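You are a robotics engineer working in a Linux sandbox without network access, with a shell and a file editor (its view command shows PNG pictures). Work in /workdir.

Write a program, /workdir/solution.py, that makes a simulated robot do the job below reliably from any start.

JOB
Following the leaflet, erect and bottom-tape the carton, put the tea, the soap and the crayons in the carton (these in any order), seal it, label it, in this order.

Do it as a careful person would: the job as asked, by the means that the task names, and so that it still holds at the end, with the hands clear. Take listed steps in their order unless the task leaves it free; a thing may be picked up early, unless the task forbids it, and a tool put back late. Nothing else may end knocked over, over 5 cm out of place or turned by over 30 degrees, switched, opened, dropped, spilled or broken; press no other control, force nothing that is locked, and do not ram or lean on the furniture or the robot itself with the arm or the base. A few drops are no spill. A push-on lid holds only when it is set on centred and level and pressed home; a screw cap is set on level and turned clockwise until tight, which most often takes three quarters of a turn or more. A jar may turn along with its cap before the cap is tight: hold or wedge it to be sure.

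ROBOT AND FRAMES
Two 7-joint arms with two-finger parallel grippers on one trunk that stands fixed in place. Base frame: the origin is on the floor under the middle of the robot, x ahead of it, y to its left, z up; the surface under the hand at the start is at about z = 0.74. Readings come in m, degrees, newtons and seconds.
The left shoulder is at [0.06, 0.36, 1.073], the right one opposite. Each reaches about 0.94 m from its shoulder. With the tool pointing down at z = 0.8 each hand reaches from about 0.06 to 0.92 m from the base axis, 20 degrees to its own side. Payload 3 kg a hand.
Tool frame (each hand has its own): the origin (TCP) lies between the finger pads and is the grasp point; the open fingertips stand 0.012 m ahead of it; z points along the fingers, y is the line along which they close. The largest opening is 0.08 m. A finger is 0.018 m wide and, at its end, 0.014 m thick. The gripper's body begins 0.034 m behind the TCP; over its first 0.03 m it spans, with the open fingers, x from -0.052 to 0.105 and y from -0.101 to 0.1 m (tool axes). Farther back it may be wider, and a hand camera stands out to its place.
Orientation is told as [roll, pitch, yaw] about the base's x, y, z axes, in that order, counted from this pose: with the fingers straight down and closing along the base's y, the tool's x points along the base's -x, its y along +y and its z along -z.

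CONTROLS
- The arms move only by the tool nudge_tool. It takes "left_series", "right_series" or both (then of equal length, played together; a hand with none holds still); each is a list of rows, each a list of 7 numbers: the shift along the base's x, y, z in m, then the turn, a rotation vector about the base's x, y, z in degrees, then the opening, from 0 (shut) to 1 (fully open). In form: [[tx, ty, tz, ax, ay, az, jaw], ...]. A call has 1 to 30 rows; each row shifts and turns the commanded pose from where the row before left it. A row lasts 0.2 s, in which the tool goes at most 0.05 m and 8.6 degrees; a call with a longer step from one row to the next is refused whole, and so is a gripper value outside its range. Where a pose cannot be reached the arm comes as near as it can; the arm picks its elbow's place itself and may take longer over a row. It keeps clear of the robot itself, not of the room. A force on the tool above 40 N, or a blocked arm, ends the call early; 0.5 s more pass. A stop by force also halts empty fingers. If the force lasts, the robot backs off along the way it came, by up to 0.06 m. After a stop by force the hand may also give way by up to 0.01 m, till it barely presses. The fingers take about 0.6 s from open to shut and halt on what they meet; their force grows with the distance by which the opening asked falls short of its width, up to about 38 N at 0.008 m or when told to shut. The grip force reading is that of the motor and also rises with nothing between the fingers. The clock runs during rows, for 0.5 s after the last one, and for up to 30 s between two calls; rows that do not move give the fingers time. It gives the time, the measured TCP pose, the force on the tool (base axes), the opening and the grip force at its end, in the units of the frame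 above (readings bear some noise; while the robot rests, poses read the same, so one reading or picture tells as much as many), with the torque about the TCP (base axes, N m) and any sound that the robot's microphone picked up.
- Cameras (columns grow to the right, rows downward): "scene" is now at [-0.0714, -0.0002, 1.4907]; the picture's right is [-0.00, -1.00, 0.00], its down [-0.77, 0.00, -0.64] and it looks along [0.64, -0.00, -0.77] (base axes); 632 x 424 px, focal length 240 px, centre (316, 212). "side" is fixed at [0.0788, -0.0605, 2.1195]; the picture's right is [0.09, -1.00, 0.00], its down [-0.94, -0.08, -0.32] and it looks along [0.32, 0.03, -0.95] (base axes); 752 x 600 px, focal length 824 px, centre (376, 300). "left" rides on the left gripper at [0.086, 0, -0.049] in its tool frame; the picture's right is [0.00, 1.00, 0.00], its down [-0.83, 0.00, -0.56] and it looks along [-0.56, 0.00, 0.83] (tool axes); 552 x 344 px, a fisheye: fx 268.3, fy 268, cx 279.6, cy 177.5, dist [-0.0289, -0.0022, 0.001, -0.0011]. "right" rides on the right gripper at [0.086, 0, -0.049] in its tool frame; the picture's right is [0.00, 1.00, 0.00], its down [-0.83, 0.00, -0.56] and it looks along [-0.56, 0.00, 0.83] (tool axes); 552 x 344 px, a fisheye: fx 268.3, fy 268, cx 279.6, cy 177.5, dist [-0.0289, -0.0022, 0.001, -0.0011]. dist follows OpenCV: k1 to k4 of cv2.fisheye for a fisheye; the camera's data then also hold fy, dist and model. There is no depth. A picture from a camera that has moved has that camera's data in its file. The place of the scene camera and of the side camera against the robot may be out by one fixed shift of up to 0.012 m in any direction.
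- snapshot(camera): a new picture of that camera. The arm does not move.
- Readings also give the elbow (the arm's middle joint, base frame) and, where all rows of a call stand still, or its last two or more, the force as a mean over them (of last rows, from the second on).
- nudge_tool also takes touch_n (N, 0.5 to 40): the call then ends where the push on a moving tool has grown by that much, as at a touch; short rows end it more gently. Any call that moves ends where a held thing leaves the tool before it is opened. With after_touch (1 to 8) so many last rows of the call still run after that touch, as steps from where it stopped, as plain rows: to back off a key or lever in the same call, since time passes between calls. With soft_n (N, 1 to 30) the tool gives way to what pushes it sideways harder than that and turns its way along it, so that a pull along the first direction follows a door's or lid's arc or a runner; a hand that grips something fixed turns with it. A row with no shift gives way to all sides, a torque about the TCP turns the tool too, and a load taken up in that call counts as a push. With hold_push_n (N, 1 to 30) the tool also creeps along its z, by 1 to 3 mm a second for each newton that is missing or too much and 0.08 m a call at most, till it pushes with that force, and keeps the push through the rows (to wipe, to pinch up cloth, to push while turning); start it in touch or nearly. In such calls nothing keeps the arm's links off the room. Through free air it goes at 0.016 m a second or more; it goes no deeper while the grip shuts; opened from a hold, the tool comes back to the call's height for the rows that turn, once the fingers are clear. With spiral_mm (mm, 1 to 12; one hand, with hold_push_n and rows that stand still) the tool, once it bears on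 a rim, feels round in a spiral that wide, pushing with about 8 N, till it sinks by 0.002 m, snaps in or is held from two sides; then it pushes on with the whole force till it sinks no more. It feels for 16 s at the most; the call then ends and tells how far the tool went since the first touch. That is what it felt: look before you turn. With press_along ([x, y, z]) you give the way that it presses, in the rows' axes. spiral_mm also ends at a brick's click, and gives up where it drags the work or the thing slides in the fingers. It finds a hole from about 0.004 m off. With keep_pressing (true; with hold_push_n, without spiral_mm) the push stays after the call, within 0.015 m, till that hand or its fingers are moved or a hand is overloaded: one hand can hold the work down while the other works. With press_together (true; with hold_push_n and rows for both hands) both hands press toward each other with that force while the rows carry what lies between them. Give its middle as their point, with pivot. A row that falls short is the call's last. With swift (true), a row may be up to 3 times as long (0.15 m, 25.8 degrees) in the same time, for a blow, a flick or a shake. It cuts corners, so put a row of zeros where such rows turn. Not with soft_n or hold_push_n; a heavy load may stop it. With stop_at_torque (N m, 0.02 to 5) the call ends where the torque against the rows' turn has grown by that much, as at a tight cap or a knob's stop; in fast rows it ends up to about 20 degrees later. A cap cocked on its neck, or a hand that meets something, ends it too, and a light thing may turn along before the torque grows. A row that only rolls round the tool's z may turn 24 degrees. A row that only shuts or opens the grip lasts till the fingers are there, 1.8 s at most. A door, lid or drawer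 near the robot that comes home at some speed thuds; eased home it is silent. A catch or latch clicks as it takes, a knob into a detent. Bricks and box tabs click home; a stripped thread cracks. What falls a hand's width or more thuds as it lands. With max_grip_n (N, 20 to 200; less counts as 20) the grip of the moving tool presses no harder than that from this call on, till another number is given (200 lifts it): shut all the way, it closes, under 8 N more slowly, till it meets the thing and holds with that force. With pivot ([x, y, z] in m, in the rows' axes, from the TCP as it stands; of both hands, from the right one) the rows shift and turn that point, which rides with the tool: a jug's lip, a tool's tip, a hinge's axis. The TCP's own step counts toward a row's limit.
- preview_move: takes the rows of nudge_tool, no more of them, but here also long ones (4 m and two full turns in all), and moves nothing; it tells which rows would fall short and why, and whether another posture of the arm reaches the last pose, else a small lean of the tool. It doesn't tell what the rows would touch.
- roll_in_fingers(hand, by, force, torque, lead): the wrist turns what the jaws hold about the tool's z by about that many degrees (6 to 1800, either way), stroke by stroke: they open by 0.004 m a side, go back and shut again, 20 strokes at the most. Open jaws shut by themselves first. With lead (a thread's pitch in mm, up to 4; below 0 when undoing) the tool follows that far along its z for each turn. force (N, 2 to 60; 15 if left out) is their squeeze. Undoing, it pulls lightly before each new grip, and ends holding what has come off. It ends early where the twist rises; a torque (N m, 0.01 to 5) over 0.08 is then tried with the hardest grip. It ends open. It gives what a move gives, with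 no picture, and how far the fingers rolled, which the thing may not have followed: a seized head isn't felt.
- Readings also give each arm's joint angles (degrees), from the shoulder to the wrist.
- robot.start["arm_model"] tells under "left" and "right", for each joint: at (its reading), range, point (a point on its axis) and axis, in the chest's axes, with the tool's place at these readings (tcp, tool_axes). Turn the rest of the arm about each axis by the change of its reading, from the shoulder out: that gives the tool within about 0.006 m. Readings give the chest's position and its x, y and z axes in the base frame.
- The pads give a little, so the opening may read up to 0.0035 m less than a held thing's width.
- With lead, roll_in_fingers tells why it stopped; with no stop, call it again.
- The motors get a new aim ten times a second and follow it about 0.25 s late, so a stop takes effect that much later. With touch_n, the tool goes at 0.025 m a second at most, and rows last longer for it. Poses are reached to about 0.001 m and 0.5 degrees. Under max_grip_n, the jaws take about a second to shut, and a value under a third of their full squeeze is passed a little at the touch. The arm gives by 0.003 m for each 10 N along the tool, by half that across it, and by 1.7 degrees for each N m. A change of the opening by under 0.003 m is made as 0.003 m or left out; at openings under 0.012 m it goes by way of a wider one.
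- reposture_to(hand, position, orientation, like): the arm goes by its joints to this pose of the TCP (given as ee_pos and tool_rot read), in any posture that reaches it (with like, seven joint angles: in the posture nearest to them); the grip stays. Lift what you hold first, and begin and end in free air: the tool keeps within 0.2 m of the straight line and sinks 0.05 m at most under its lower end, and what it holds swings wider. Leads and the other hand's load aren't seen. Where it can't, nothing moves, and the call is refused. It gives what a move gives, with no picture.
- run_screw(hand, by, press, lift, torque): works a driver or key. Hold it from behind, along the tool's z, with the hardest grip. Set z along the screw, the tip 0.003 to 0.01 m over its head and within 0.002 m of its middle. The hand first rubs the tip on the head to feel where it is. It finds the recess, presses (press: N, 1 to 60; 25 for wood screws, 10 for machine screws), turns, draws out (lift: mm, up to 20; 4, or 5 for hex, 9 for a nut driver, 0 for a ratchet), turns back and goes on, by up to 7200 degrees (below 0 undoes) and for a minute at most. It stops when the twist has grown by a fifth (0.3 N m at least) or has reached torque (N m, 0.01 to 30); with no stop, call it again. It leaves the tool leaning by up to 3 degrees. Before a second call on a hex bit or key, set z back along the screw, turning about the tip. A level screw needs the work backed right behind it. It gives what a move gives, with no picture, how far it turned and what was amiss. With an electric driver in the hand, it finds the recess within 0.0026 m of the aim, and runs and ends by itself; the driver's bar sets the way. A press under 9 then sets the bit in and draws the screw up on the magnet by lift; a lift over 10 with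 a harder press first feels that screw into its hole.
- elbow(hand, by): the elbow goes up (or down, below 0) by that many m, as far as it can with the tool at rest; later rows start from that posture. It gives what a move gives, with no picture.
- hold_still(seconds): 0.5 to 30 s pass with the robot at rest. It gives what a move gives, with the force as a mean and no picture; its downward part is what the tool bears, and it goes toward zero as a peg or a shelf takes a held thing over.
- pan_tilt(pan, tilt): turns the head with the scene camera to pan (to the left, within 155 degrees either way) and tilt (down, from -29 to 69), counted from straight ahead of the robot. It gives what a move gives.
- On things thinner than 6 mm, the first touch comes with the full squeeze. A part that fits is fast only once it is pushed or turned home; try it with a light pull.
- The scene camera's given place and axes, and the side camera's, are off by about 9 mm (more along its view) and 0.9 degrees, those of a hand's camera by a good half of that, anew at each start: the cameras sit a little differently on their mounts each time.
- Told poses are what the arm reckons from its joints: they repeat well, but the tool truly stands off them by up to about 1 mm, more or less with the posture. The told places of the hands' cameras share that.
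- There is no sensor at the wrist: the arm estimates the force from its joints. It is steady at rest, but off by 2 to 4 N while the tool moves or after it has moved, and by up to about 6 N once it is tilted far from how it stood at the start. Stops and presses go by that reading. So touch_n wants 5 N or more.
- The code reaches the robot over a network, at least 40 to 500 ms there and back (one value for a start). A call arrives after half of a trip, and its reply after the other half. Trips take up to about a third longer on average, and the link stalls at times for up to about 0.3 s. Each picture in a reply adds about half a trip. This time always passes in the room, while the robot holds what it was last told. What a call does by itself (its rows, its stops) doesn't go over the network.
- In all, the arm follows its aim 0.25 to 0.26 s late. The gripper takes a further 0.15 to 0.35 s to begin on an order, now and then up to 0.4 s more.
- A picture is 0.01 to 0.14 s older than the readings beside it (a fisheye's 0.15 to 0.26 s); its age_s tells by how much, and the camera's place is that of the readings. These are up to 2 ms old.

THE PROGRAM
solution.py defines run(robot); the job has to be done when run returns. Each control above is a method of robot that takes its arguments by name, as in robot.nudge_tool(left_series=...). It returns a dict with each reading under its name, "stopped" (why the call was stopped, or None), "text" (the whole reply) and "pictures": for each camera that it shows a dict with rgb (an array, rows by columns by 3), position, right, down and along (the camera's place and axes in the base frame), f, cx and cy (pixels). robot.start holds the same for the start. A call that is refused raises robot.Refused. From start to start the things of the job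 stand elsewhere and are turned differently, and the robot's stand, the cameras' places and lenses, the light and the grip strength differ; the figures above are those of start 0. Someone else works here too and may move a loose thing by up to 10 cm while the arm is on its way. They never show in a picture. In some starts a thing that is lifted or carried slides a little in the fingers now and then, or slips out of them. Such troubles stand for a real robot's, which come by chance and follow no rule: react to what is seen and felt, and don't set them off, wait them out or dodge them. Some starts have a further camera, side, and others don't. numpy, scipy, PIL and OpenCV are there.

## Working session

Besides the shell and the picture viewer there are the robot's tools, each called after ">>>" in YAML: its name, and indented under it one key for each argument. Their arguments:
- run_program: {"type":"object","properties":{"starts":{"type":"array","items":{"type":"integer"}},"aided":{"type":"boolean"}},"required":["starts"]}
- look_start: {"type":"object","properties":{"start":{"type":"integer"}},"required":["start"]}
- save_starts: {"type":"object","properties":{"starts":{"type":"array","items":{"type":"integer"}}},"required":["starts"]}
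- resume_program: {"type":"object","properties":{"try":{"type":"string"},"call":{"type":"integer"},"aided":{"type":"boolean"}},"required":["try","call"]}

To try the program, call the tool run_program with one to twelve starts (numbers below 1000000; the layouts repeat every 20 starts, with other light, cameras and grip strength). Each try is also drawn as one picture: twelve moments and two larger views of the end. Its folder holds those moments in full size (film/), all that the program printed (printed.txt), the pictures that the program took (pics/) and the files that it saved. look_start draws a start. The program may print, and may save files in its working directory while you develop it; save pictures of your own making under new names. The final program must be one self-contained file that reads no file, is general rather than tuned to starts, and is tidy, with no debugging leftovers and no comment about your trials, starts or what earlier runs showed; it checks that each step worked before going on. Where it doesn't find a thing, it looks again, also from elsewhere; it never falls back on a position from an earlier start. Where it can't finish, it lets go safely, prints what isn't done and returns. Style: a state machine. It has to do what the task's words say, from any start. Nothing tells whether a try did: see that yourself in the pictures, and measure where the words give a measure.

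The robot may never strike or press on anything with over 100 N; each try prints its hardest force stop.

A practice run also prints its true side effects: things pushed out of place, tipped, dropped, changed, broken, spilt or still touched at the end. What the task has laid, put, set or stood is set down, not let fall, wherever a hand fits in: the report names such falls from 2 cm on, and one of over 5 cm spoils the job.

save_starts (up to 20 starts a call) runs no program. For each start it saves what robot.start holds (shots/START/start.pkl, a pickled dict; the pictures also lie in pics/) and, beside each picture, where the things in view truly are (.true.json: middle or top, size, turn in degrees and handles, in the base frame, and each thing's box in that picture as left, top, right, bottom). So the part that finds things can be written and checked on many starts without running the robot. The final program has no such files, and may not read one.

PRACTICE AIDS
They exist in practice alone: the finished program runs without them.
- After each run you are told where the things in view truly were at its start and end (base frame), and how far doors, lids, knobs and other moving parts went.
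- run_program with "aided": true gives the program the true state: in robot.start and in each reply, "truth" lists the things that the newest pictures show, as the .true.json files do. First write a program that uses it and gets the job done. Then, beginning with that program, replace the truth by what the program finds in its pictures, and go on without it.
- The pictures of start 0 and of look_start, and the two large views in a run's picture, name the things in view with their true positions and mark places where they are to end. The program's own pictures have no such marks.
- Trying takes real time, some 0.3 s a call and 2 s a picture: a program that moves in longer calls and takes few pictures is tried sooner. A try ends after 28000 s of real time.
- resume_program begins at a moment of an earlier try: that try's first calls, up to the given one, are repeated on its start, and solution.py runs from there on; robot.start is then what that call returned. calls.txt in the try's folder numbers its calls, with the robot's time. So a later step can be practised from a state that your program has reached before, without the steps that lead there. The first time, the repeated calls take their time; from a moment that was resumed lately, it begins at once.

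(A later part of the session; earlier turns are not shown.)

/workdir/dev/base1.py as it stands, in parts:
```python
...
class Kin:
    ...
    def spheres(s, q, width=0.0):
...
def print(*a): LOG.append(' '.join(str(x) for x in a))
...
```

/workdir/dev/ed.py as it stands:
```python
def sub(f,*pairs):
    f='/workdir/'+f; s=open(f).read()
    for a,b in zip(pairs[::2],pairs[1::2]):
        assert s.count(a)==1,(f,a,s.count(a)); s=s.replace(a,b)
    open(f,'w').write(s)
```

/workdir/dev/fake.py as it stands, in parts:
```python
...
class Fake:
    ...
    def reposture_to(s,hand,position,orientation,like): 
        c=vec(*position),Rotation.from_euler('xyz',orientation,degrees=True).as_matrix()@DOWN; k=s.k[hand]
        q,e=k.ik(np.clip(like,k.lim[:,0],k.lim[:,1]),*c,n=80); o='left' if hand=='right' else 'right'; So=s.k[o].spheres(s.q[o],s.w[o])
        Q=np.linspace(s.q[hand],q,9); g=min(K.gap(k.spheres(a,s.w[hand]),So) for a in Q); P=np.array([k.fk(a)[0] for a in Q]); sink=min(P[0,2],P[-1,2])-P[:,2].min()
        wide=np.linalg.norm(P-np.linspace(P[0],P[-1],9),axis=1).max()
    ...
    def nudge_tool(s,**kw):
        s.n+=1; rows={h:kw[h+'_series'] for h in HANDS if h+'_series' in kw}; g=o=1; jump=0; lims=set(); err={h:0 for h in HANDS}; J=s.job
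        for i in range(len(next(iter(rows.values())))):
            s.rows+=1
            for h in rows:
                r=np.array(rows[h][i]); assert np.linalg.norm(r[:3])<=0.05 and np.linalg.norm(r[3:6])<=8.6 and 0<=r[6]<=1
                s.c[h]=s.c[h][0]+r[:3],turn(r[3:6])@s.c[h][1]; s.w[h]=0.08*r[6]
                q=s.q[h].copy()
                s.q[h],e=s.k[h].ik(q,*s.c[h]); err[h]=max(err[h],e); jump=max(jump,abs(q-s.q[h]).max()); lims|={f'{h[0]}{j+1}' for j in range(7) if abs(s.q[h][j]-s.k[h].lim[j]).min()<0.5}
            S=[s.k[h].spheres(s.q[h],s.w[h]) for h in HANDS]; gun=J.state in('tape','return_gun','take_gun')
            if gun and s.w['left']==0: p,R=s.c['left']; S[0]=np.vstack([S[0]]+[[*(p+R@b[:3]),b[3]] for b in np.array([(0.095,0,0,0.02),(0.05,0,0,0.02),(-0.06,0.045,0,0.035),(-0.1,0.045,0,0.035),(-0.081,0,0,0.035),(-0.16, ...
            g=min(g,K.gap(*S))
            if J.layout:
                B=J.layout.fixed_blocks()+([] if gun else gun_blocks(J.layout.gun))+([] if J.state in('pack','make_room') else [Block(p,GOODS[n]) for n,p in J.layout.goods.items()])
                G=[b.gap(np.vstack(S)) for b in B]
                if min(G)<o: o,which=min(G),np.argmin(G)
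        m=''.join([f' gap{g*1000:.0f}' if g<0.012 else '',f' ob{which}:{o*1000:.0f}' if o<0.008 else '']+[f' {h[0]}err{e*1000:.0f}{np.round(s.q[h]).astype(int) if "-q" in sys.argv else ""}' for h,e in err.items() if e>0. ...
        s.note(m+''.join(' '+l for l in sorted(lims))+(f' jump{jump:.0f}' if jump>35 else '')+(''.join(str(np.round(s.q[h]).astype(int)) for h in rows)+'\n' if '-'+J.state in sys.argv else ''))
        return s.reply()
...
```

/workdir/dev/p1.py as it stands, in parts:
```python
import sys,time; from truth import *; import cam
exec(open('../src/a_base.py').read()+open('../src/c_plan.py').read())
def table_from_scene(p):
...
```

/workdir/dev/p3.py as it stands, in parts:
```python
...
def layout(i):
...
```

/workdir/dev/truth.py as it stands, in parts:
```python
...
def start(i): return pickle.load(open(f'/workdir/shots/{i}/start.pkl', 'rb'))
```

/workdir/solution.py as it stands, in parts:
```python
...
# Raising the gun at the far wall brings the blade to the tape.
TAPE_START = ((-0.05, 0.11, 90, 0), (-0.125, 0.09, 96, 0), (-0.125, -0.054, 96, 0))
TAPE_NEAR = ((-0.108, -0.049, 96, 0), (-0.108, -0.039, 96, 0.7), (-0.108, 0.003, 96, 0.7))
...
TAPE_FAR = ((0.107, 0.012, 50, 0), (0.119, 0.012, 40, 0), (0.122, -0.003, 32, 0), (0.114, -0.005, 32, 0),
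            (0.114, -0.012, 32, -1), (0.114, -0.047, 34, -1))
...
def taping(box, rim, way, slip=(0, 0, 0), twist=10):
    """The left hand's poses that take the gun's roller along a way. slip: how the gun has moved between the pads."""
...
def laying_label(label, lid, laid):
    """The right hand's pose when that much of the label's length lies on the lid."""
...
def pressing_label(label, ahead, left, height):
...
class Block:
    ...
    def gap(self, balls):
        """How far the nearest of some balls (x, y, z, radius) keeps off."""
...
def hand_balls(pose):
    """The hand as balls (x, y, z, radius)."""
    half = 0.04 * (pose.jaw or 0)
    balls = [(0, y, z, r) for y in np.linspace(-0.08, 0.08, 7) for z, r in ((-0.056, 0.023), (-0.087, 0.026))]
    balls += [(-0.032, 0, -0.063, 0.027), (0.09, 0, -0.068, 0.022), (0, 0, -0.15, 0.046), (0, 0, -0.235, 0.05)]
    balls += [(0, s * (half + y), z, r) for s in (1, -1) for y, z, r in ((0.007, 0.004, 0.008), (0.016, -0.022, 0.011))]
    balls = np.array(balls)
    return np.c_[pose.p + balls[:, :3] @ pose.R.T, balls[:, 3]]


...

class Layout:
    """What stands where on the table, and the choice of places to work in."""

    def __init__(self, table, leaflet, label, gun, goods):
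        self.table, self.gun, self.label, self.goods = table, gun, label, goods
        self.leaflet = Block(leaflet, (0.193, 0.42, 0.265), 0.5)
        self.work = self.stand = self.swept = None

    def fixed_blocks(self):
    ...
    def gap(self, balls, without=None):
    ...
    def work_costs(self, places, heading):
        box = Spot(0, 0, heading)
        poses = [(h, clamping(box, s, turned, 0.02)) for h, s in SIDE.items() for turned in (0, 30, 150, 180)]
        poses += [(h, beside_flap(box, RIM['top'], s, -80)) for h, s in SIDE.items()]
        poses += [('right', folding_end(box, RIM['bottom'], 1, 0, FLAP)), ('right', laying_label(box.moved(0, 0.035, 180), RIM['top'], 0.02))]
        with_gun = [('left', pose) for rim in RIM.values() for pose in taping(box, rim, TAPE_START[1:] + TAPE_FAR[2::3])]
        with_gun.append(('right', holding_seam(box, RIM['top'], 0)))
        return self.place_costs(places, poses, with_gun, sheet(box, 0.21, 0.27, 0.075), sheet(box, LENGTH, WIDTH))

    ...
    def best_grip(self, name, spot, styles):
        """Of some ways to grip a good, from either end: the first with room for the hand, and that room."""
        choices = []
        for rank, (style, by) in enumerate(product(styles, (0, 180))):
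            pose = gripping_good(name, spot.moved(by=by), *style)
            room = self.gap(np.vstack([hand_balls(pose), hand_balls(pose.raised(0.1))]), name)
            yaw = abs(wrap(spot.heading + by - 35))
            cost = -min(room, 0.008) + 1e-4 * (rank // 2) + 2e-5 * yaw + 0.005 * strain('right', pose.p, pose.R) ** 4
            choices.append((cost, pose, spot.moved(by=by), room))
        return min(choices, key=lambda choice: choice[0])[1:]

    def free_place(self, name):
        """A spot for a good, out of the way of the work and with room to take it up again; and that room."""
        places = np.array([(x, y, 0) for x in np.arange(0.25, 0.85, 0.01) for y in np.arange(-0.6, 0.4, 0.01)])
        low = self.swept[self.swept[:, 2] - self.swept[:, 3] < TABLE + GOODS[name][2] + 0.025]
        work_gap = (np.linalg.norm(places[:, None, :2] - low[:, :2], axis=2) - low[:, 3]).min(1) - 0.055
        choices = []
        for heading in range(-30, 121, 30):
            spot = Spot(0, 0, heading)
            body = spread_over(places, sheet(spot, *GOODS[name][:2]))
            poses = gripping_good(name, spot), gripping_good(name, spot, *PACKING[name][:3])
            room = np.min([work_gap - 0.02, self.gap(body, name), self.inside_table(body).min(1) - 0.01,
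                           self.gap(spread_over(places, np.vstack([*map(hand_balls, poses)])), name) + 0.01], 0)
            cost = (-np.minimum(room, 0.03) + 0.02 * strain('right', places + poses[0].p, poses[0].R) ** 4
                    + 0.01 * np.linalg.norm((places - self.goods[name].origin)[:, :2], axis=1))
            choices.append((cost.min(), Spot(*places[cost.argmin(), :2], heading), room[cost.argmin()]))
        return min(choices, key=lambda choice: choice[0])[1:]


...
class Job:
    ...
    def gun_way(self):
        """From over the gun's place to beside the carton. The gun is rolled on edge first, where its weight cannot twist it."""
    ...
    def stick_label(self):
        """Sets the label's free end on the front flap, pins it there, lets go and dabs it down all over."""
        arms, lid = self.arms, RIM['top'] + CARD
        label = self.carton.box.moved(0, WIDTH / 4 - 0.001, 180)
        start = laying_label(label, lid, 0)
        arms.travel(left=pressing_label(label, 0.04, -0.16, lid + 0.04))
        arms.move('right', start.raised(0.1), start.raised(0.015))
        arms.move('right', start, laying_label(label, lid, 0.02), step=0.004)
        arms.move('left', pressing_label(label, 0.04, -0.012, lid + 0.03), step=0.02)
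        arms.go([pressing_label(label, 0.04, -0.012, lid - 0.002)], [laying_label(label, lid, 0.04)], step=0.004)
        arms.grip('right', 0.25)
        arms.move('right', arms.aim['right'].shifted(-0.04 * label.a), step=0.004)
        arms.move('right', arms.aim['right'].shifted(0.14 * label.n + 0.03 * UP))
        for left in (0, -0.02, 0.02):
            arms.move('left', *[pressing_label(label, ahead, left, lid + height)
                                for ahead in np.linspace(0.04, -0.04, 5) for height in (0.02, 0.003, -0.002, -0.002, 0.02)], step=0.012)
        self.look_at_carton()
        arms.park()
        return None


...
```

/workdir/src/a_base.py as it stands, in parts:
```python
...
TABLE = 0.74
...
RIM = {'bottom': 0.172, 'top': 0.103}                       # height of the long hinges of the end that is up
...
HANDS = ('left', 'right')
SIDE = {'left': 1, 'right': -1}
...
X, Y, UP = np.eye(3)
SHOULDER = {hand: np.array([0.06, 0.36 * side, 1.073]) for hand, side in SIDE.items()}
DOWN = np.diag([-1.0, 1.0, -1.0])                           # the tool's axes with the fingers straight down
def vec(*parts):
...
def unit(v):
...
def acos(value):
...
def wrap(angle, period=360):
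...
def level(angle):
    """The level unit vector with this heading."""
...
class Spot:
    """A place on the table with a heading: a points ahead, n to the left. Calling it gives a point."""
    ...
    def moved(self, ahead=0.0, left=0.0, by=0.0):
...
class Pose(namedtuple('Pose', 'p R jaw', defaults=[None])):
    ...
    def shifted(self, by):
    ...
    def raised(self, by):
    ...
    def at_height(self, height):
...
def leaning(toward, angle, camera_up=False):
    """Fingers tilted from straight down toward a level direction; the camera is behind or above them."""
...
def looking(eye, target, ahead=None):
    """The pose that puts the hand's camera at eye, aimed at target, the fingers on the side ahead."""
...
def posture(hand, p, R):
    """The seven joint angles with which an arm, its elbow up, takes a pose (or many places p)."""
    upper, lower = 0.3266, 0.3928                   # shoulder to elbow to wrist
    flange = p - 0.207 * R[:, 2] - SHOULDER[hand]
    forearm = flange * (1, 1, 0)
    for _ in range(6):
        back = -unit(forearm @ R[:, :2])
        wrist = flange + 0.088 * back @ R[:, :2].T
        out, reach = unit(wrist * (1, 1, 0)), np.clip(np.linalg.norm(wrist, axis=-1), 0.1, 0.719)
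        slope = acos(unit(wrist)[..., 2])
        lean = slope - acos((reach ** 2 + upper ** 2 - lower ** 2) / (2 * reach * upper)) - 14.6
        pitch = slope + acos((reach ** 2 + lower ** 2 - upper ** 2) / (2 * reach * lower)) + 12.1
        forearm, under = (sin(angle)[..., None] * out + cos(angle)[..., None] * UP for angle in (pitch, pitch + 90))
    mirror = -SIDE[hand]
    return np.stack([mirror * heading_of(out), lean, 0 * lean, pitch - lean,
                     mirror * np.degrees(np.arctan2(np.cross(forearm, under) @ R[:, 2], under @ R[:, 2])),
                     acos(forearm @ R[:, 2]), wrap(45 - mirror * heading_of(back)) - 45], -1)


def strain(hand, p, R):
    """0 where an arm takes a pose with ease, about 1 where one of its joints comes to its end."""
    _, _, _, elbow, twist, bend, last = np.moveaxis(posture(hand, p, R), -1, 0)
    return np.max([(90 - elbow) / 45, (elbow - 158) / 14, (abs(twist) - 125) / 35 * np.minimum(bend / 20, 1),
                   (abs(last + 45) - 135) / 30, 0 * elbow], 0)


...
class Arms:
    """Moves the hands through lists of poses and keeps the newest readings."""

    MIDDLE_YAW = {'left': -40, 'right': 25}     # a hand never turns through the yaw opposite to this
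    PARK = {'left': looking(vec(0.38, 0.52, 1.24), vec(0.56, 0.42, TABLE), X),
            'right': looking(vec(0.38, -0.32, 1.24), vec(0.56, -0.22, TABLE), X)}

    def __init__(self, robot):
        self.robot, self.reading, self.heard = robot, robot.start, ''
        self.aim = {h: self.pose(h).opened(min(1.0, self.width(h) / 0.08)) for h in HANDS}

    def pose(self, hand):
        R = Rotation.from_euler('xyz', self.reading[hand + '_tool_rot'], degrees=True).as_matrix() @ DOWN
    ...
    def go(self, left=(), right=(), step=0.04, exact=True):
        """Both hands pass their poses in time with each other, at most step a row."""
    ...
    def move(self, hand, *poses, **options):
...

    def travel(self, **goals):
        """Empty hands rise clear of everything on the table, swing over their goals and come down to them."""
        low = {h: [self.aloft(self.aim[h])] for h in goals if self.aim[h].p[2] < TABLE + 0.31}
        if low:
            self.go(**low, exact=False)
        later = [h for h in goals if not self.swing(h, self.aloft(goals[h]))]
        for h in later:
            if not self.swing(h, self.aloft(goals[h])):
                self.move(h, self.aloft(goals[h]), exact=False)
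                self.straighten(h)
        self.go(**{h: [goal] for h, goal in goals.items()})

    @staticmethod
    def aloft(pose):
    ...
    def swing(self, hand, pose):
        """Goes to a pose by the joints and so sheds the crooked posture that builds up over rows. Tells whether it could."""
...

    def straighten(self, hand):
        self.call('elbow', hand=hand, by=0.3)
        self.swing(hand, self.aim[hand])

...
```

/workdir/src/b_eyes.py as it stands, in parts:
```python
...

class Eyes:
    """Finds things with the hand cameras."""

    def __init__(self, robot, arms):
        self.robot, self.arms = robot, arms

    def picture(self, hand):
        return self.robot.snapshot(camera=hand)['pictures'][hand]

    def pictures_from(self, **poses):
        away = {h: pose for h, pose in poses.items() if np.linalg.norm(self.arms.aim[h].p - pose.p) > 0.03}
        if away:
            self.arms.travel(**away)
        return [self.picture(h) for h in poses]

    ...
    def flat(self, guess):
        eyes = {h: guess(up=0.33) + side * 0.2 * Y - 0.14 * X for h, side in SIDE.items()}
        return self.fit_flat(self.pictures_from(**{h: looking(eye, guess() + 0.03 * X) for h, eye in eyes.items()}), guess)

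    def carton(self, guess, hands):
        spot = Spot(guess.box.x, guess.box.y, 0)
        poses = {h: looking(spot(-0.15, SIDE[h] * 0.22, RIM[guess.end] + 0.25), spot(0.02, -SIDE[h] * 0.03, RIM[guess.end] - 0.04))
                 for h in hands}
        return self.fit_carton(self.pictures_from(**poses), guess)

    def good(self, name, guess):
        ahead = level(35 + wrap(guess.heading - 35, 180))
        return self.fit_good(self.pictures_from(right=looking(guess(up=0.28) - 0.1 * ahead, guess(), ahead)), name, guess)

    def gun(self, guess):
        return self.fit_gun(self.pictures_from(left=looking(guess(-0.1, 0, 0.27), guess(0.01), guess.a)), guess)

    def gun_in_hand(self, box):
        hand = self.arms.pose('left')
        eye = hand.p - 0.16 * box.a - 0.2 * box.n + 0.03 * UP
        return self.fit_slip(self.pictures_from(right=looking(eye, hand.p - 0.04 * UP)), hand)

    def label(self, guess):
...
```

View /tmp/a.png

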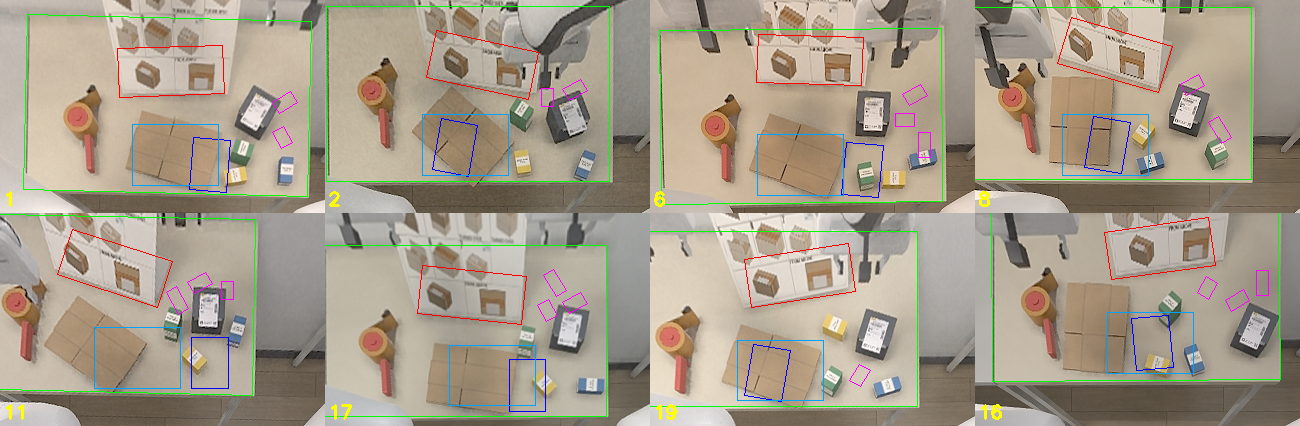

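```bash
cd /workdir/dev; cat > g3.py <<'E'
from p3 import *; import kin as K
np.set_printoptions(linewidth=200,suppress=True)
s=start(0); k={h:K.Kin(s,h) for h in HANDS}
def can(h,P): return k[h].ik(np.clip(posture(h,P.p,P.R),*k[h].lim.T),P.p,P.R,80)
for i,box in ((11,Spot(0.46,0.24,-10)),(6,Spot(0.45,0.16,-15)),(5,Spot(0.53,0.05,0))):
  L,_,_=layout(i)
  for rim in RIM.values():
    for P in taping(box,rim,TAPE_FAR[-1:]):
        q,e=can('left',P); S=k['left'].spheres(q,0.02); g=L.leaflet.gap(S[:,None]); o=np.argsort(g)[:3]
        print(i,rim,q.round(),[(j,round(g[j]*1000),((S[j,:3]-P.p)@box.axes).round(3).tolist(),S[j,3]) for j in o.tolist()])
for y in (0,0.1,0.2,0.3):
  for hd in (0,-30,-60):
    lab=label_place(Spot(0.45,y,hd)); P=laying_label(lab,0.105,0.02); Q=pressing_label(lab,0.04,0,0.105)
    print(y,hd,posture('right',P.p,P.R).round(),posture('right',P.p+0.17*UP,P.R).round(),posture('left',Q.p,Q.R).round())
E
python3 g3.py
```

```text
11 0.172 [ -5.  41.  -0.  92.  79. 101. -69.] [(12, 42, [0.033, 0.056, -0.073], np.float64(0.023)), (13, 46, [0.031, 0.087, -0.069], np.float64(0.026)), (27, 53, [0.033, 0.135, -0.073], np.float64(0.022))]
11 0.103 [ -5.  49.  -0.  89.  79. 100. -73.] [(12, 11, [0.033, 0.056, -0.073], np.float64(0.023)), (13, 15, [0.031, 0.087, -0.069], np.float64(0.026)), (27, 22, [0.033, 0.135, -0.073], np.float64(0.022))]
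6 0.172 [  4.  42.  -0.  91.  83.  98. -68.] [(27, 36, [0.033, 0.135, -0.073], np.float64(0.022)), (13, 44, [0.031, 0.087, -0.069], np.float64(0.026)), (19, 49, [0.0, 0.235, -0.0], np.float64(0.05))]
6 0.103 [  4.  50.  -0.  88.  82.  97. -72.] [(27, 5, [0.033, 0.135, -0.073], np.float64(0.022)), (13, 14, [0.031, 0.087, -0.069], np.float64(0.026)), (19, 18, [0.0, 0.235, -0.0], np.float64(0.05))]
5 0.172 [  9.  49.  -0.  80.  96.  83. -63.] [(27, 73, [0.033, 0.135, -0.073], np.float64(0.022)), (13, 73, [0.031, 0.087, -0.069], np.float64(0.026)), (12, 74, [0.033, 0.056, -0.073], np.float64(0.023))]
5 0.103 [  9.  56.  -0.  77.  96.  83. -67.] [(27, 42, [0.033, 0.135, -0.073], np.float64(0.022)), (13, 42, [0.031, 0.087, -0.069], np.float64(0.026)), (12, 43, [0.033, 0.056, -0.073], np.float64(0.023))]
0 0 [ 28.  26.   0. 117.  65.  71.  95.] [ 27.   9.   0. 115.  60.  80. 111.] [  37.   10.    0.  145.   99.   35. -144.]
0 -30 [ 30.  17.   0. 130.  93.  52.  93.] [ 30.  -2.  -0. 131.  78.  53. 116.] [  28.   16.    0.  135.   63.   53. -143.]
0 -60 [ 36.  12.   0. 137. 133.  35.  80.] [ 40.  -9.  -0. 138. 105.  23. 112.] [  26.   27.    0.  117.   38.   71. -149.]
0.1 0 [ 37.  33.   0. 105.  70.  67. 101.] [ 36.  18.   0. 104.  64.  74. 116.] [  23.    4.    0.  153.   89.   41. -148.]
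0.1 -30 [ 40.  25.   0. 119.  99.  46.  97.] [ 40.   7.   0. 121.  82.  46. 120.] [  15.   12.    0.  141.   55.   57. -149.]
0.1 -60 [ 46.  21.   0. 123. 141.  28.  80.] [ 49.   3.   0. 122. 106.  15. 104.] [  16.   22.    0.  124.   32.   72. -155.]
0.2 0 [ 44.  43.   0.  90.  72.  65. 109.] [ 43.  29.   0.  89.  66.  70. 123.] [   6.    1.    0.  157.   75.   47. -150.]
0.2 -30 [ 48.  34.   0. 104. 100.  40. 104.] [ 48.  18.   0. 106.  82.  40. 126.] [   1.   11.    0.  143.   45.   61. -153.]
0.2 -60 [ 53.  31.   0. 106. 146.  19.  80.] [53. 18.  0. 99. 71. 11. 81.] [   5.   20.    0.  127.   25.   74. -161.]
0.3 0 [ 49.  57.   0.  66.  70.  63. 120.] [ 49.  44.   0.  65.  64.  69. 134.] [ -13.    2.    0.  155.   59.   53. -153.]
0.3 -30 [ 55.  46.   0.  85.  95.  35. 115.] [  54.   31.    0.   88.   78.   36. -224.] [ -12.   12.    0.  140.   35.   66. -158.]
0.3 -60 [ 57.  45.   0.  80. 126.   9.  72.] [58. 35.  0. 72. 26. 14. 78.] [  -7.   21.    0.  126.   17.   77. -167.]
```

```bash
cd /workdir/dev; python3 - <<'E'
from ed import sub
sub('src/a_base.py',
"""        later = [h for h in goals if not self.swing(h, self.aloft(goals[h]))]
        for h in later:
            if not self.swing(h, self.aloft(goals[h])):
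                self.move(h, self.aloft(goals[h]), exact=False)
                self.straighten(h)
        self.go(**{h: [goal] for h, goal in goals.items()})
""","""        for h in [h for h in goals if not self.swing(h, self.aloft(goals[h]))]:
            self.cross(h, self.aloft(goals[h]))
        self.go(**{h: [goal] for h, goal in goals.items()}, exact=exact)
""",
"def travel(self, **goals):","def travel(self, exact=True, **goals):",
'"""Empty hands rise','"""Hands rise',
"""    def straighten(self, hand):
""","""    def cross(self, hand, pose):
        \"\"\"Goes through free air: by the joints if that can be done, else by rows.\"\"\"
        if not self.swing(hand, pose):
            self.move(hand, pose, exact=False)
            self.straighten(hand)

    def straighten(self, hand):
""",
"looking(vec(0.38, 0.52, 1.24), vec(0.56, 0.42, TABLE), X)","looking(vec(0.4, 0.6, 1.24), vec(0.56, 0.44, TABLE), X)",
"""    _, _, _, elbow, twist, bend, last = np.moveaxis(posture(hand, p, R), -1, 0)
    return np.max([(90 - elbow) / 45, (elbow - 158) / 14, (abs(twist) - 125) / 35 * np.minimum(bend / 20, 1),""",
"""    _, _, _, elbow, twist, bend, last = np.moveaxis(posture(hand, p, R), -1, 0)
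    return np.max([(90 - elbow) / 45, (elbow - 158) / 14, (abs(twist) - 125) / 35 * np.minimum(bend / 35, 1),""")
sub('src/b_eyes.py',
"""        away = {h: pose for h, pose in poses.items() if np.linalg.norm(self.arms.aim[h].p - pose.p) > 0.03}
        if away:
            self.arms.travel(**away)
""","""        away = {h: pose for h, pose in poses.items() if np.linalg.norm(self.arms.aim[h].p - pose.p) > 0.02}
        if away:
            self.arms.travel(exact=False, **away)
""",
"class Eyes:",'''def viewing(hand, target, offset):
    """The pose that looks at a target from about this offset, but not from too near the shoulder."""
    x, y, _ = target + offset - SHOULDER[hand]
    eye = target + offset + max(np.sqrt(max(0.33 ** 2 - y ** 2, 0)) - x, 0) * X
    return looking(eye, target, unit((target - eye + 0.12 * (target - SHOULDER[hand])) * (1, 1, 0) + max(eye[0] - target[0], 0) * X))


class Eyes:''',
"""        eyes = {h: guess(up=0.33) + side * 0.2 * Y - 0.14 * X for h, side in SIDE.items()}
        return self.fit_flat(self.pictures_from(**{h: looking(eye, guess() + 0.03 * X) for h, eye in eyes.items()}), guess)
""","""        poses = {h: viewing(h, guess() + 0.03 * X, vec(-0.17, side * 0.2, 0.33)) for h, side in SIDE.items()}
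        return self.fit_flat(self.pictures_from(**poses), guess)
""",
"""        spot = Spot(guess.box.x, guess.box.y, 0)
        poses = {h: looking(spot(-0.15, SIDE[h] * 0.22, RIM[guess.end] + 0.25), spot(0.02, -SIDE[h] * 0.03, RIM[guess.end] - 0.04))
                 for h in hands}
""","""        middle = guess.box(up=RIM[guess.end] - 0.04)
        poses = {h: viewing(h, middle + vec(0.02, -SIDE[h] * 0.03, 0), vec(-0.17, SIDE[h] * 0.25, 0.29)) for h in hands}
""",
"""        ahead = level(35 + wrap(guess.heading - 35, 180))
        return self.fit_good(self.pictures_from(right=looking(guess(up=0.28) - 0.1 * ahead, guess(), ahead)), name, guess)
""","""        out = unit((guess() - SHOULDER['right']) * (1, 1, 0))
        return self.fit_good(self.pictures_from(right=viewing('right', guess(), 0.3 * UP - 0.13 * out)), name, guess)
""",
"looking(guess(-0.1, 0, 0.27), guess(0.01), guess.a)","viewing('left', guess(0.01), 0.29 * UP - 0.11 * guess.a)",
"""        eye = hand.p - 0.16 * box.a - 0.2 * box.n + 0.03 * UP
        return self.fit_slip(self.pictures_from(right=looking(eye, hand.p - 0.04 * UP)), hand)
""","""        return self.fit_slip(self.pictures_from(right=viewing('right', hand.p - 0.03 * UP, vec(-0.17, -0.24, 0.04))), hand)
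""")
sub('src/d_job.py',
"""        on_edge, hanging = taping(box.moved(left=0.16), RIM['bottom'], ((0.12, 0.18, 150, 0), (0.0, 0.1, 100, 0)))
        hanging = hanging.shifted(max(0.47 - (hanging.p + 0.207 * box.n)[0], 0) * X)      # keeps the wrist off the shoulder
        return [lying.at_height(0.2), on_edge._replace(p=(lying.at_height(0.38).p + on_edge.p) / 2), hanging]
""","""        on_edge, hanging = taping(box.moved(left=0.1), RIM['bottom'], ((0.14, 0.18, 150, 0), (0.0, 0.1, 100, 0)))
        return lying.at_height(0.2), on_edge._replace(p=(2 * lying.at_height(0.38).p + on_edge.p) / 3), hanging
""",
"""        lifted, *aloft = self.gun_way()
        self.arms.move('left', lifted, step=0.025, exact=False)
        for pose in aloft:
            self.arms.move('left', pose, step=0.025, exact=False)
            self.arms.straighten('left')
""","""        lifted, on_edge, hanging = self.gun_way()
        self.arms.move('left', lifted, on_edge, step=0.025, exact=False)
        self.arms.straighten('left')
        self.arms.cross('left', hanging)
""",
"""        lifted, on_edge, hanging = self.gun_way()
        arms.straighten('left')
        arms.move('left', hanging, on_edge, step=0.025, exact=False)
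        arms.straighten('left')
        arms.move('left', lifted, pose.raised(0.06), step=0.025, exact=False)
""","""        _, on_edge, hanging = self.gun_way()
        arms.cross('left', hanging)
        arms.cross('left', on_edge)
        arms.move('left', pose.raised(0.15), pose.raised(0.06), step=0.025, exact=False)
""",
"""        arms.travel(left=pressing_label(label, 0.04, -0.16, lid + 0.04), right=start.raised(0.015))
""","""        arms.travel(left=pressing_label(label, 0.04, -0.16, lid + 0.04))
        arms.move('right', start.raised(0.1), start.raised(0.015))
""")
sub('src/c_plan.py',"((-0.05, 0.11, 90, 0), (-0.125, 0.09, 96, 0),","((-0.125, 0.09, 96, 0),","TAPE_START[1:] +","TAPE_START +",
"for z, r in ((-0.056, 0.023), (-0.087, 0.026))]","for z, r in ((-0.056, 0.023), (-0.087, 0.026), (-0.135, 0.022))]",
"""            yaw = abs(wrap(spot.heading + by - 35))
            cost = -min(room, 0.008) + 1e-4 * (rank // 2) + 2e-5 * yaw + 0.02 * strain('right', pose.p, leaning(level(spot.heading + by), 0)) ** 4
            choices.append((cost, pose, spot.moved(by=by), room))
""","""            room = min(room, 0.008) - awkward(pose.p, pose.R)
            choices.append((1e-4 * (rank // 2) + 5e-6 * abs(wrap(spot.heading + by - 50)) - room, pose, spot.moved(by=by), room))
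""",
"0.02 * strain('right', places + poses[0].p, poses[0].R) ** 4","3 * sum(awkward(places + pose.p, pose.R) for pose in poses)",
"class Layout:",'''def awkward(p, R):
    """What it costs, counted as lost room, for the right hand to come down to a pose."""
    return 0.008 * np.maximum(strain('right', p, R), strain('right', p + 0.28 * UP, R)) ** 4


class Layout:''')
E
cat > F <<'E'
#!/bin/bash
cd /workdir/dev; (python3 fake.py "$@" 0 1 2 3 4 5 6 7 8 9 > /tmp/f1 2>&1 &  python3 fake.py "$@" 10 11 12 13 14 15 16 17 18 19 > /tmp/f2 2>&1; wait); cat /tmp/f1 /tmp/f2 | sed 's/ stand.*//; s/pictures_from/pf/g; s/REFUSED/REF/g' | paste - - | cut -c1-420
E
chmod +x F; sed -i "s/if g<0.012 else/if g<0.003 else/; s/if o<0.008 else/if o<0.004 else/; s/jump>35/jump>50/" fake.py; LW=0 ./F
```

```text
0 (0.490, -0.030) heading 0.0	    take_gun/+12 l7; take_gun/+16 wide34; tape/+24 ob0:-8; tape/+24 ob0:-11
1 (0.390, -0.090) heading -5.0	    take_gun/+15 REFl(e0 g435 s71); take_gun/+16 REFl(e0 g187 s144); tape/+11 l3; return_gun/+4 REFl(e0 g75 s94); return_gun/+4 REFl(e0 g78 s248); turn_over/+7 REFl(e0 g174 s156); turn_over/+7 REFl(e0 g157 s156); spread/+9 REFl(e0 g101 s144); spread/+9 REFl(e0 g34 s144); pack/+12 REFl(e0 g270 s67); pack/+12 REFl(e0 g270 s67); tape/+11 l3; take_label/+3 REFl(e0 g172 s67); take_label/+3 R
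2 (0.460, 0.230) heading -10.0	    fold_ends/pf+3 REFl(e0 g-1 s0); take_gun/+12 l7; tape/+24 ob0:-12; tape/+24 ob0:-17; return_gun/+6 l7; pack/pf+3 REFl(e0 g-12 s0); fold_ends/pf+3 REFl(e0 g-13 s0); take_gun/+12 l7; return_gun/+6 l7; stick_label/+6 rerr4 r7
3 (0.490, 0.110) heading -15.0	    take_gun/+12 l7; pack/pf+3 REFl(e0 g-6 s0); take_gun/+12 l7
survey there is no room for the goods beside the work	Traceback (most recent call last):
  File "/workdir/dev/fake.py", line 61, in <module>	    f=Fake(i); f.job=Job(f); f.job.run(); seen=Counter(); out=[]
                             ~~~~~~~~~^^	  File "<string>", line 729, in run
  File "<string>", line 744, in survey	  File "<string>", line 673, in choose_places
st.Trouble: there is no room for the goods beside the work	10 (0.540, 0.040) heading 5.0
    take_gun/+12 l7; pack/take_good+1 jump58; pack/+15 jump52; take_gun/+12 l7	11 (0.460, 0.240) heading -10.0
    fold_ends/pf+3 REFl(e0 g-2 s0); take_gun/+12 l7; tape/+24 ob0:-18; tape/+24 ob0:-23; pack/pf+3 REFl(e0 g-11 s0); fold_ends/pf+3 REFl(e0 g-14 s0); take_gun/+12 l7; stick_label/+6 rerr8 r7	12 (0.540, 0.040) heading 5.0
    take_gun/+12 l7; take_gun/+12 l7	13 (0.510, 0.110) heading -10.0
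    take_gun/+12 l7; pack/pf+3 REFl(e0 g3 s0); take_gun/+12 l7; tape/+24 ob0:-16; tape/+24 ob0:-21	14 (0.450, -0.060) heading -5.0
    take_gun/+12 l7; take_gun/+15 wide89; return_gun/+6 l7; pack/pf+3 REFl(e0 g4 s0); tape/+24 ob0:-2; tape/+24 ob0:-7; return_gun/+6 l7; take_label/+3 REFl(e0 g176 s72); take_label/+3 REFl(e0 g176 s72)	15 (0.420, -0.100) heading -10.0
    take_gun/+16 wide46; pack/take_good+1 jump101; pack/+15 jump72; take_gun/+16 wide46	16 (0.530, 0.040) heading 5.0
    take_gun/+12 l7; take_gun/+16 wide30; tape/+24 ob0:-21; tape/+24 ob0:-26	17 (0.360, -0.060) heading 0.0
    take_gun/+15 REFl(e0 g421 s80); take_gun/+16 REFl(e0 g189 s179); tape/+11 l3; tape/+24 ob0:-13; return_gun/+4 REFl(e0 g67 s170); return_gun/+4 REFl(e0 g73 s316); turn_over/+7 REFl(e0 g163 s182); turn_over/+7 REFl(e0 g158 s182); spread/+9 REFl(e0 g102 s163); spread/+9 REFl(e0 g34 s163); pack/+12 REFl(e0 g153 s62); pack/+12 REFl(e0 g153 s62); take_label/+3 REFl(e0 g166 s61); take_label/+3 REFl(e0 g166 s61)	18 (0.44
    take_gun/+15 wide38; take_gun/+16 wide43; tape/+24 ob0:-9; tape/+24 ob0:-14; pack/pf+3 REFl(e0 g-2 s0)	19 (0.410, 0.280) heading -10.0
    fold_ends/pf+3 REFl(e0 g-29 s0); take_gun/+5 l7; take_gun/+12 l7; return_gun/+6 l7; return_gun/pf+3 REFl(e0 g68 s154); turn_over/+7 REFl(e0 g134 s129); turn_over/+7 REFl(e0 g168 s129); pack/pf+3 REFl(e0 g-33 s0); pack/pf+3 REFl(e0 g3 s0); fold_ends/pf+3 REFl(e0 g-44 s0); tape/+24 ob0:-9; tape/+24 ob0:-14; take_label/+3 REFl(e0 g109 s88); take_label/+3 REFl(e0 g109 s88); stick_label/+6 rerr12 r7	
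```

```bash
cd /workdir/dev; sed -i 's/if min(G)<o: o,which=min(G),np.argmin(G)/if min(G)<o: o,which=min(G),f"{np.argmin(G)}s{B[np.argmin(G)].gap(np.vstack(S)[:,None]).argmin()}"/' fake.py; LW=0 ONLY=tape,take_gun,return_gun python3 fake.py 16 -tape | tail -22 | cut -c1-150;  LW=0 ONLY=take_gun python3 fake.py 1 19 -take_gun | cut -c1-150 | grep -v "+[3-9]\["; sed -n '/def tape/,+25p' ../src/d_job.py | tail -2
```

```text
; tape/pictures_from+3[ 50 -45   0 157  19  21 -17]
; tape/+9[  30   38    0   86   28   72 -127]
; tape/+10[  30   43    1   86   29   67 -130]
; tape/+10[  30   44    1   86   29   67 -130]
; tape/+11[  14    3   14  161  121   81 -173]
; tape/+12[  14   -7   13  161  120   78 -176]
; tape/+13[  15  -11   13  162  120   77 -167]
; tape/+15[  15  -10   13  161  120   77 -167]
; tape/+15[  14   -9   13  161  120   77 -168]
; tape/+17[  13   -3   12  158  118   78 -179]
; tape/+19[  32   11   -9  132   37   36 -101]
; tape/+21[   7   20    7  121  103   77 -121]
; tape/+21[   6   33    5  103   99   77 -102]
; tape/+22[ 41  11  -2 134  37  29 -87]
; tape/+23[ 40  17   0 133  43  24 -94]
; tape/+23[ 40  18   0 133  44  23 -95]
; tape/+24 ob0s47:-21[  6  52   5  82  97  78 -57]
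; tape/+24 ob0s47:-26[  6  53   5  81  97  78 -60]
; tape/+25 ob0s47:-21[  6  37   6 102 100  78 -95]
; tape/+26[   7   19    5  112  100   76 -122]
; tape/+27[ 42  11  -3 134  37  29 -87]

1 (0.390, -0.090) heading -5.0 stand [0.43 0.05] 283 3224 69 
; take_gun/+10[  -4   19    0  153    0    8 -180]
; take_gun/+12[ -95   44   63  146    0   35 -208]
; take_gun/+14[-120   54  105  149   41   70 -175]
; take_gun/+16 l3[-130   34  164  158  102   60 -141]
; take_gun/+10[  -4   19    0  153    0    8 -180]
; take_gun/+12[ -95   44   63  146    0   35 -208]
; take_gun/+14[-120   54  105  149   41   70 -175]
; take_gun/+16 l3[-130   34  164  158  102   60 -141]

19 (0.410, 0.280) heading -10.0 stand [0.42 0.23] 263 3181 67 
; take_gun/+5 l7[  91  -19 -129  147  -36   25 -189]
; take_gun/+10[ 105  -30 -144  141  -52   22 -177]
; take_gun/+12 l7[  74  -62 -117  118  -25   69 -208]
; take_gun/+14[  66  -54  -99  113   25  108 -171]
; take_gun/+5 l7[  91  -19 -129  147  -36   25 -189]
; take_gun/+10[ 105  -30 -144  141  -52   22 -177]
; take_gun/+12 l7[  74  -62 -117  118  -25   69 -208]
; take_gun/+14[  66  -54  -99  113   25  108 -171]

        roll(TAPE_FAR, 0.005)
        roll(TAPE_CUT, 0.005)
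```

```bash
cd /workdir/dev; python3 - <<'E'
from ed import sub
sub('dev/fake.py',"[(0.095,0,0,0.02),(0.05,0,0,0.02),(-0.06,0.045,0,0.035),(-0.1,0.045,0,0.035),(-0.081,0,0,0.035),(-0.16,-0.025,0,0.027)]","[(-0.105,0,0,0.02),(-0.06,0,0,0.02),(0.05,-0.04,0,0.035),(0.095,-0.04,0,0.035),(0.072,0,0,0.035),(0.16,0.03,0,0.027)]")
sub('src/a_base.py',
"""    forearm = flange * (1, 1, 0)
    for _ in range(6):
        back = -unit(forearm @ R[:, :2])
""","""    forearm, under = unit(flange * (1, 1, 0)), -UP
    for _ in range(6):
        across = forearm @ R[:, :2]
        bent = np.where(((forearm - under / 2) @ R[:, :2] * across).sum(-1) < 0, -1, 1)     # the wrist bends a little backward too
        back = -unit(across) * bent[..., None]
""",
"""                     mirror * np.degrees(np.arctan2(np.cross(forearm, under) @ R[:, 2], under @ R[:, 2])),
                     acos(forearm @ R[:, 2]),""","""                     mirror * np.degrees(np.arctan2(bent * (np.cross(forearm, under) @ R[:, 2]), bent * (under @ R[:, 2]))),
                     bent * acos(forearm @ R[:, 2]),""",
"(abs(twist) - 125) / 35 * np.minimum(bend / 35, 1),","(abs(twist) - 125) / 35, (-10 - bend) / 20,")
sub('src/d_job.py',"on_edge._replace(p=(2 * lying.at_height(0.38).p + on_edge.p) / 3)","on_edge._replace(p=vec(0.62, self.layout.gun.y / 2 + 0.12, TABLE + 0.44))")
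E
cat > x8.py <<'E'
def run(robot):
    A=Arms(robot)
    for q,p,rpy in TESTS:
        try: r=robot.reposture_to(hand='left',position=p,orientation=rpy,like=q); print(q,'->',np.round(r['left_joint angles']).astype(int).tolist(),round(r['time_s'],1),r['stopped'])
        except robot.Refused as e: print(q,'REF',str(e)[:160])
E
python3 - <<'E'
import sys; sys.path.insert(0,'/workdir/dev')
from p3 import *; import kin as K
k=K.Kin(start(0),'left'); T=[]; prev=k.q0
for q in [(-130,2,140,130,0,50,0),(-150,34,160,158,102,60,-141),(20,-34,0,158,102,60,-141),(-130,2,140,130,0,50,0),(-150,30,160,140,0,60,0),(10,30,0,90,0,60,0),(-130,2,140,130,0,50,0),(-150,30,160,140,0,60,0),(0,0,0,100,0,80,0)]:
    p,R,_,_=k.fk(np.array(q,float)); T.append((list(q),p.round(4).tolist(),Rotation.from_matrix(R@DOWN).as_euler('xyz',degrees=True).round(2).tolist()))
    P=np.array([k.fk(a)[0] for a in np.linspace(prev,q,11)]); print(q,p.round(2),round(1000*(min(P[0,2],P[-1,2])-P[:,2].min()))); prev=np.array(q,float)
open('x8.py','a').write(f'TESTS={T}\n')
E
cd ..; ./B truth extra=dev/x8.py
```

```text
(-130, 2, 140, 130, 0, 50, 0) [0.57 0.27 1.01] 19
(-150, 34, 160, 158, 102, 60, -141) [0.45 0.15 1.17] 0
(20, -34, 0, 158, 102, 60, -141) [0.41 0.09 1.16] 250
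(-130, 2, 140, 130, 0, 50, 0) [0.57 0.27 1.01] 82
(-150, 30, 160, 140, 0, 60, 0) [0.48 0.28 1.13] 0
(10, 30, 0, 90, 0, 60, 0) [0.74 0.24 0.98] 27
(-130, 2, 140, 130, 0, 50, 0) [0.57 0.27 1.01] 0
(-150, 30, 160, 140, 0, 60, 0) [0.48 0.28 1.13] 0
(0, 0, 0, 100, 0, 80, 0) [0.62 0.36 1.2 ] 106
```

>>> run_program:
  starts: [10]
  aided: true

```text
start 10: the program ran to its end; ended at 39 s after 9 calls; force stops 0; side effects: none; picture: runs/067_start10/film.png
truly, at the start (base frame, m): tea middle [0.734, -0.096, 0.77], turned 19.0 degrees; carton inside top [0.594, 0.245, 0.813], turned -88.0 degrees; soap middle [0.515, -0.2, 0.757], turned -90.0 degrees; crayons middle [0.497, -0.355, 0.754], turned -38.0 degrees; return waybill middle [0.665, -0.24, 0.815], turned -90.0 degrees; carton left bottom flap middle [0.555, 0.274, 0.748], turned to 0.0 degrees (shut 90.0, open 0.0); carton front bottom flap middle [0.552, 0.244, 0.742], turned to 0.0 degrees (shut 90.0, open 0.0); carton left wall middle [0.637, 0.277, 0.748], turned to 2.0 degrees (shut 90.0, open 0.0); carton back bottom flap middle [0.557, 0.104, 0.751], turned to 0.0 degrees (shut 90.0, open 0.0); label feeder middle [0.691, -0.24, 0.777], turned -90.0 degrees; carton right bottom flap middle [0.562, 0.074, 0.744], turned to -0.0 degrees (shut 90.0, open 0.0); red tape gun middle [0.634, 0.454, 0.769], turned 10.0 degrees; carton back wall middle [0.644, 0.107, 0.751], turned to 178.0 degrees (shut 90.0, open 0.0); carton left top flap middle [0.72, 0.28, 0.748], turned to 0.0 degrees (shut 90.0, open 0.0); carton front top flap middle [0.725, 0.25, 0.742], turned to 0.0 degrees (shut 90.0, open 0.0); carton right wall middle [0.645, 0.077, 0.744], turned to 2.0 degrees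 (shut 90.0, open 0.0)
truly, at the end (base frame, m): tea middle [0.734, -0.096, 0.77], turned 19.0 degrees; carton inside top [0.594, 0.245, 0.813], turned -88.0 degrees; soap middle [0.515, -0.2, 0.757], turned -90.0 degrees; crayons middle [0.497, -0.355, 0.754], turned -38.0 degrees; return waybill middle [0.665, -0.24, 0.815], turned -90.0 degrees; label feeder middle [0.691, -0.24, 0.777], turned -90.0 degrees; carton right bottom flap middle [0.562, 0.074, 0.744], turned to -0.0 degrees (shut 90.0, open 0.0); carton right wall middle [0.645, 0.077, 0.744], turned to 2.0 degrees (shut 90.0, open 0.0); red tape gun middle [0.634, 0.454, 0.769], turned 10.0 degrees; carton back bottom flap middle [0.557, 0.104, 0.751], turned to 0.0 degrees (shut 90.0, open 0.0)
truly, parts that move: carton left bottom flap turns from 90 (shut) to 0 (open) degrees: 0 at the start, 0 to 0 on the way, 0 at the end; carton front bottom flap turns from 90 (shut) to 0 (open) degrees: 0 at the start, 0 to 0 on the way, 0 at the end; carton left wall turns from 90 (shut) to 0 (open) degrees: 2 at the start, 2 to 2 on the way, 2 at the end; carton back bottom flap turns from 90 (shut) to 0 (open) degrees: 0 at the start, 0 to 0 on the way, 0 at the end; carton right bottom flap turns from 90 (shut) to 0 (open) degrees: -0 at the start, -0 to -0 on the way, -0 at the end; carton back wall turns from 90 (shut) to 0 (open) degrees: 178 at the start, 178 to 178 on the way, 178 at the end; carton left top flap turns from 90 (shut) to 0 (open) degrees: 0 at the start, 0 to 0 on the way, 0 at the end; carton front top flap turns from 90 (shut) to 0 (open) degrees: 0 at the start, 0 to 0 on the way, 0 at the end
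[-130, 2, 140, 130, 0, 50, 0] -> [-118, 2, 128, 130, -1, 50, 0] 4.4 None
[-150, 34, 160, 158, 102, 60, -141] -> [-142, 36, 153, 158, 101, 55, -142] 8.5 None
[20, -34, 0, 158, 102, 60, -141] -> [20, -34, 0, 158, 102, 60, -141] 15.0 None
[-130, 2, 140, 130, 0, 50, 0] -> [-116, 2, 126, 130, -1, 50, 1] 20.6 None
[-150, 30, 160, 140, 0, 60, 0] -> [-143, 32, 154, 140, -4, 60, 4] 22.2 None
[10, 30, 0, 90, 0, 60, 0] -> [10, 30, 0, 90, 0, 60, 0] 27.3 None
[-130, 2, 140, 130, 0, 50, 0] -> [-120, 2, 130, 130, 0, 50, 0] 31.8 None
[-150, 30, 160, 140, 0, 60, 0] -> [-143, 32, 154, 140, -5, 60, 4] 33.5 None
[0, 0, 0, 100, 0, 80, 0] -> [-18, 0, 18, 100, 0, 80, 0] 39.0 None
```

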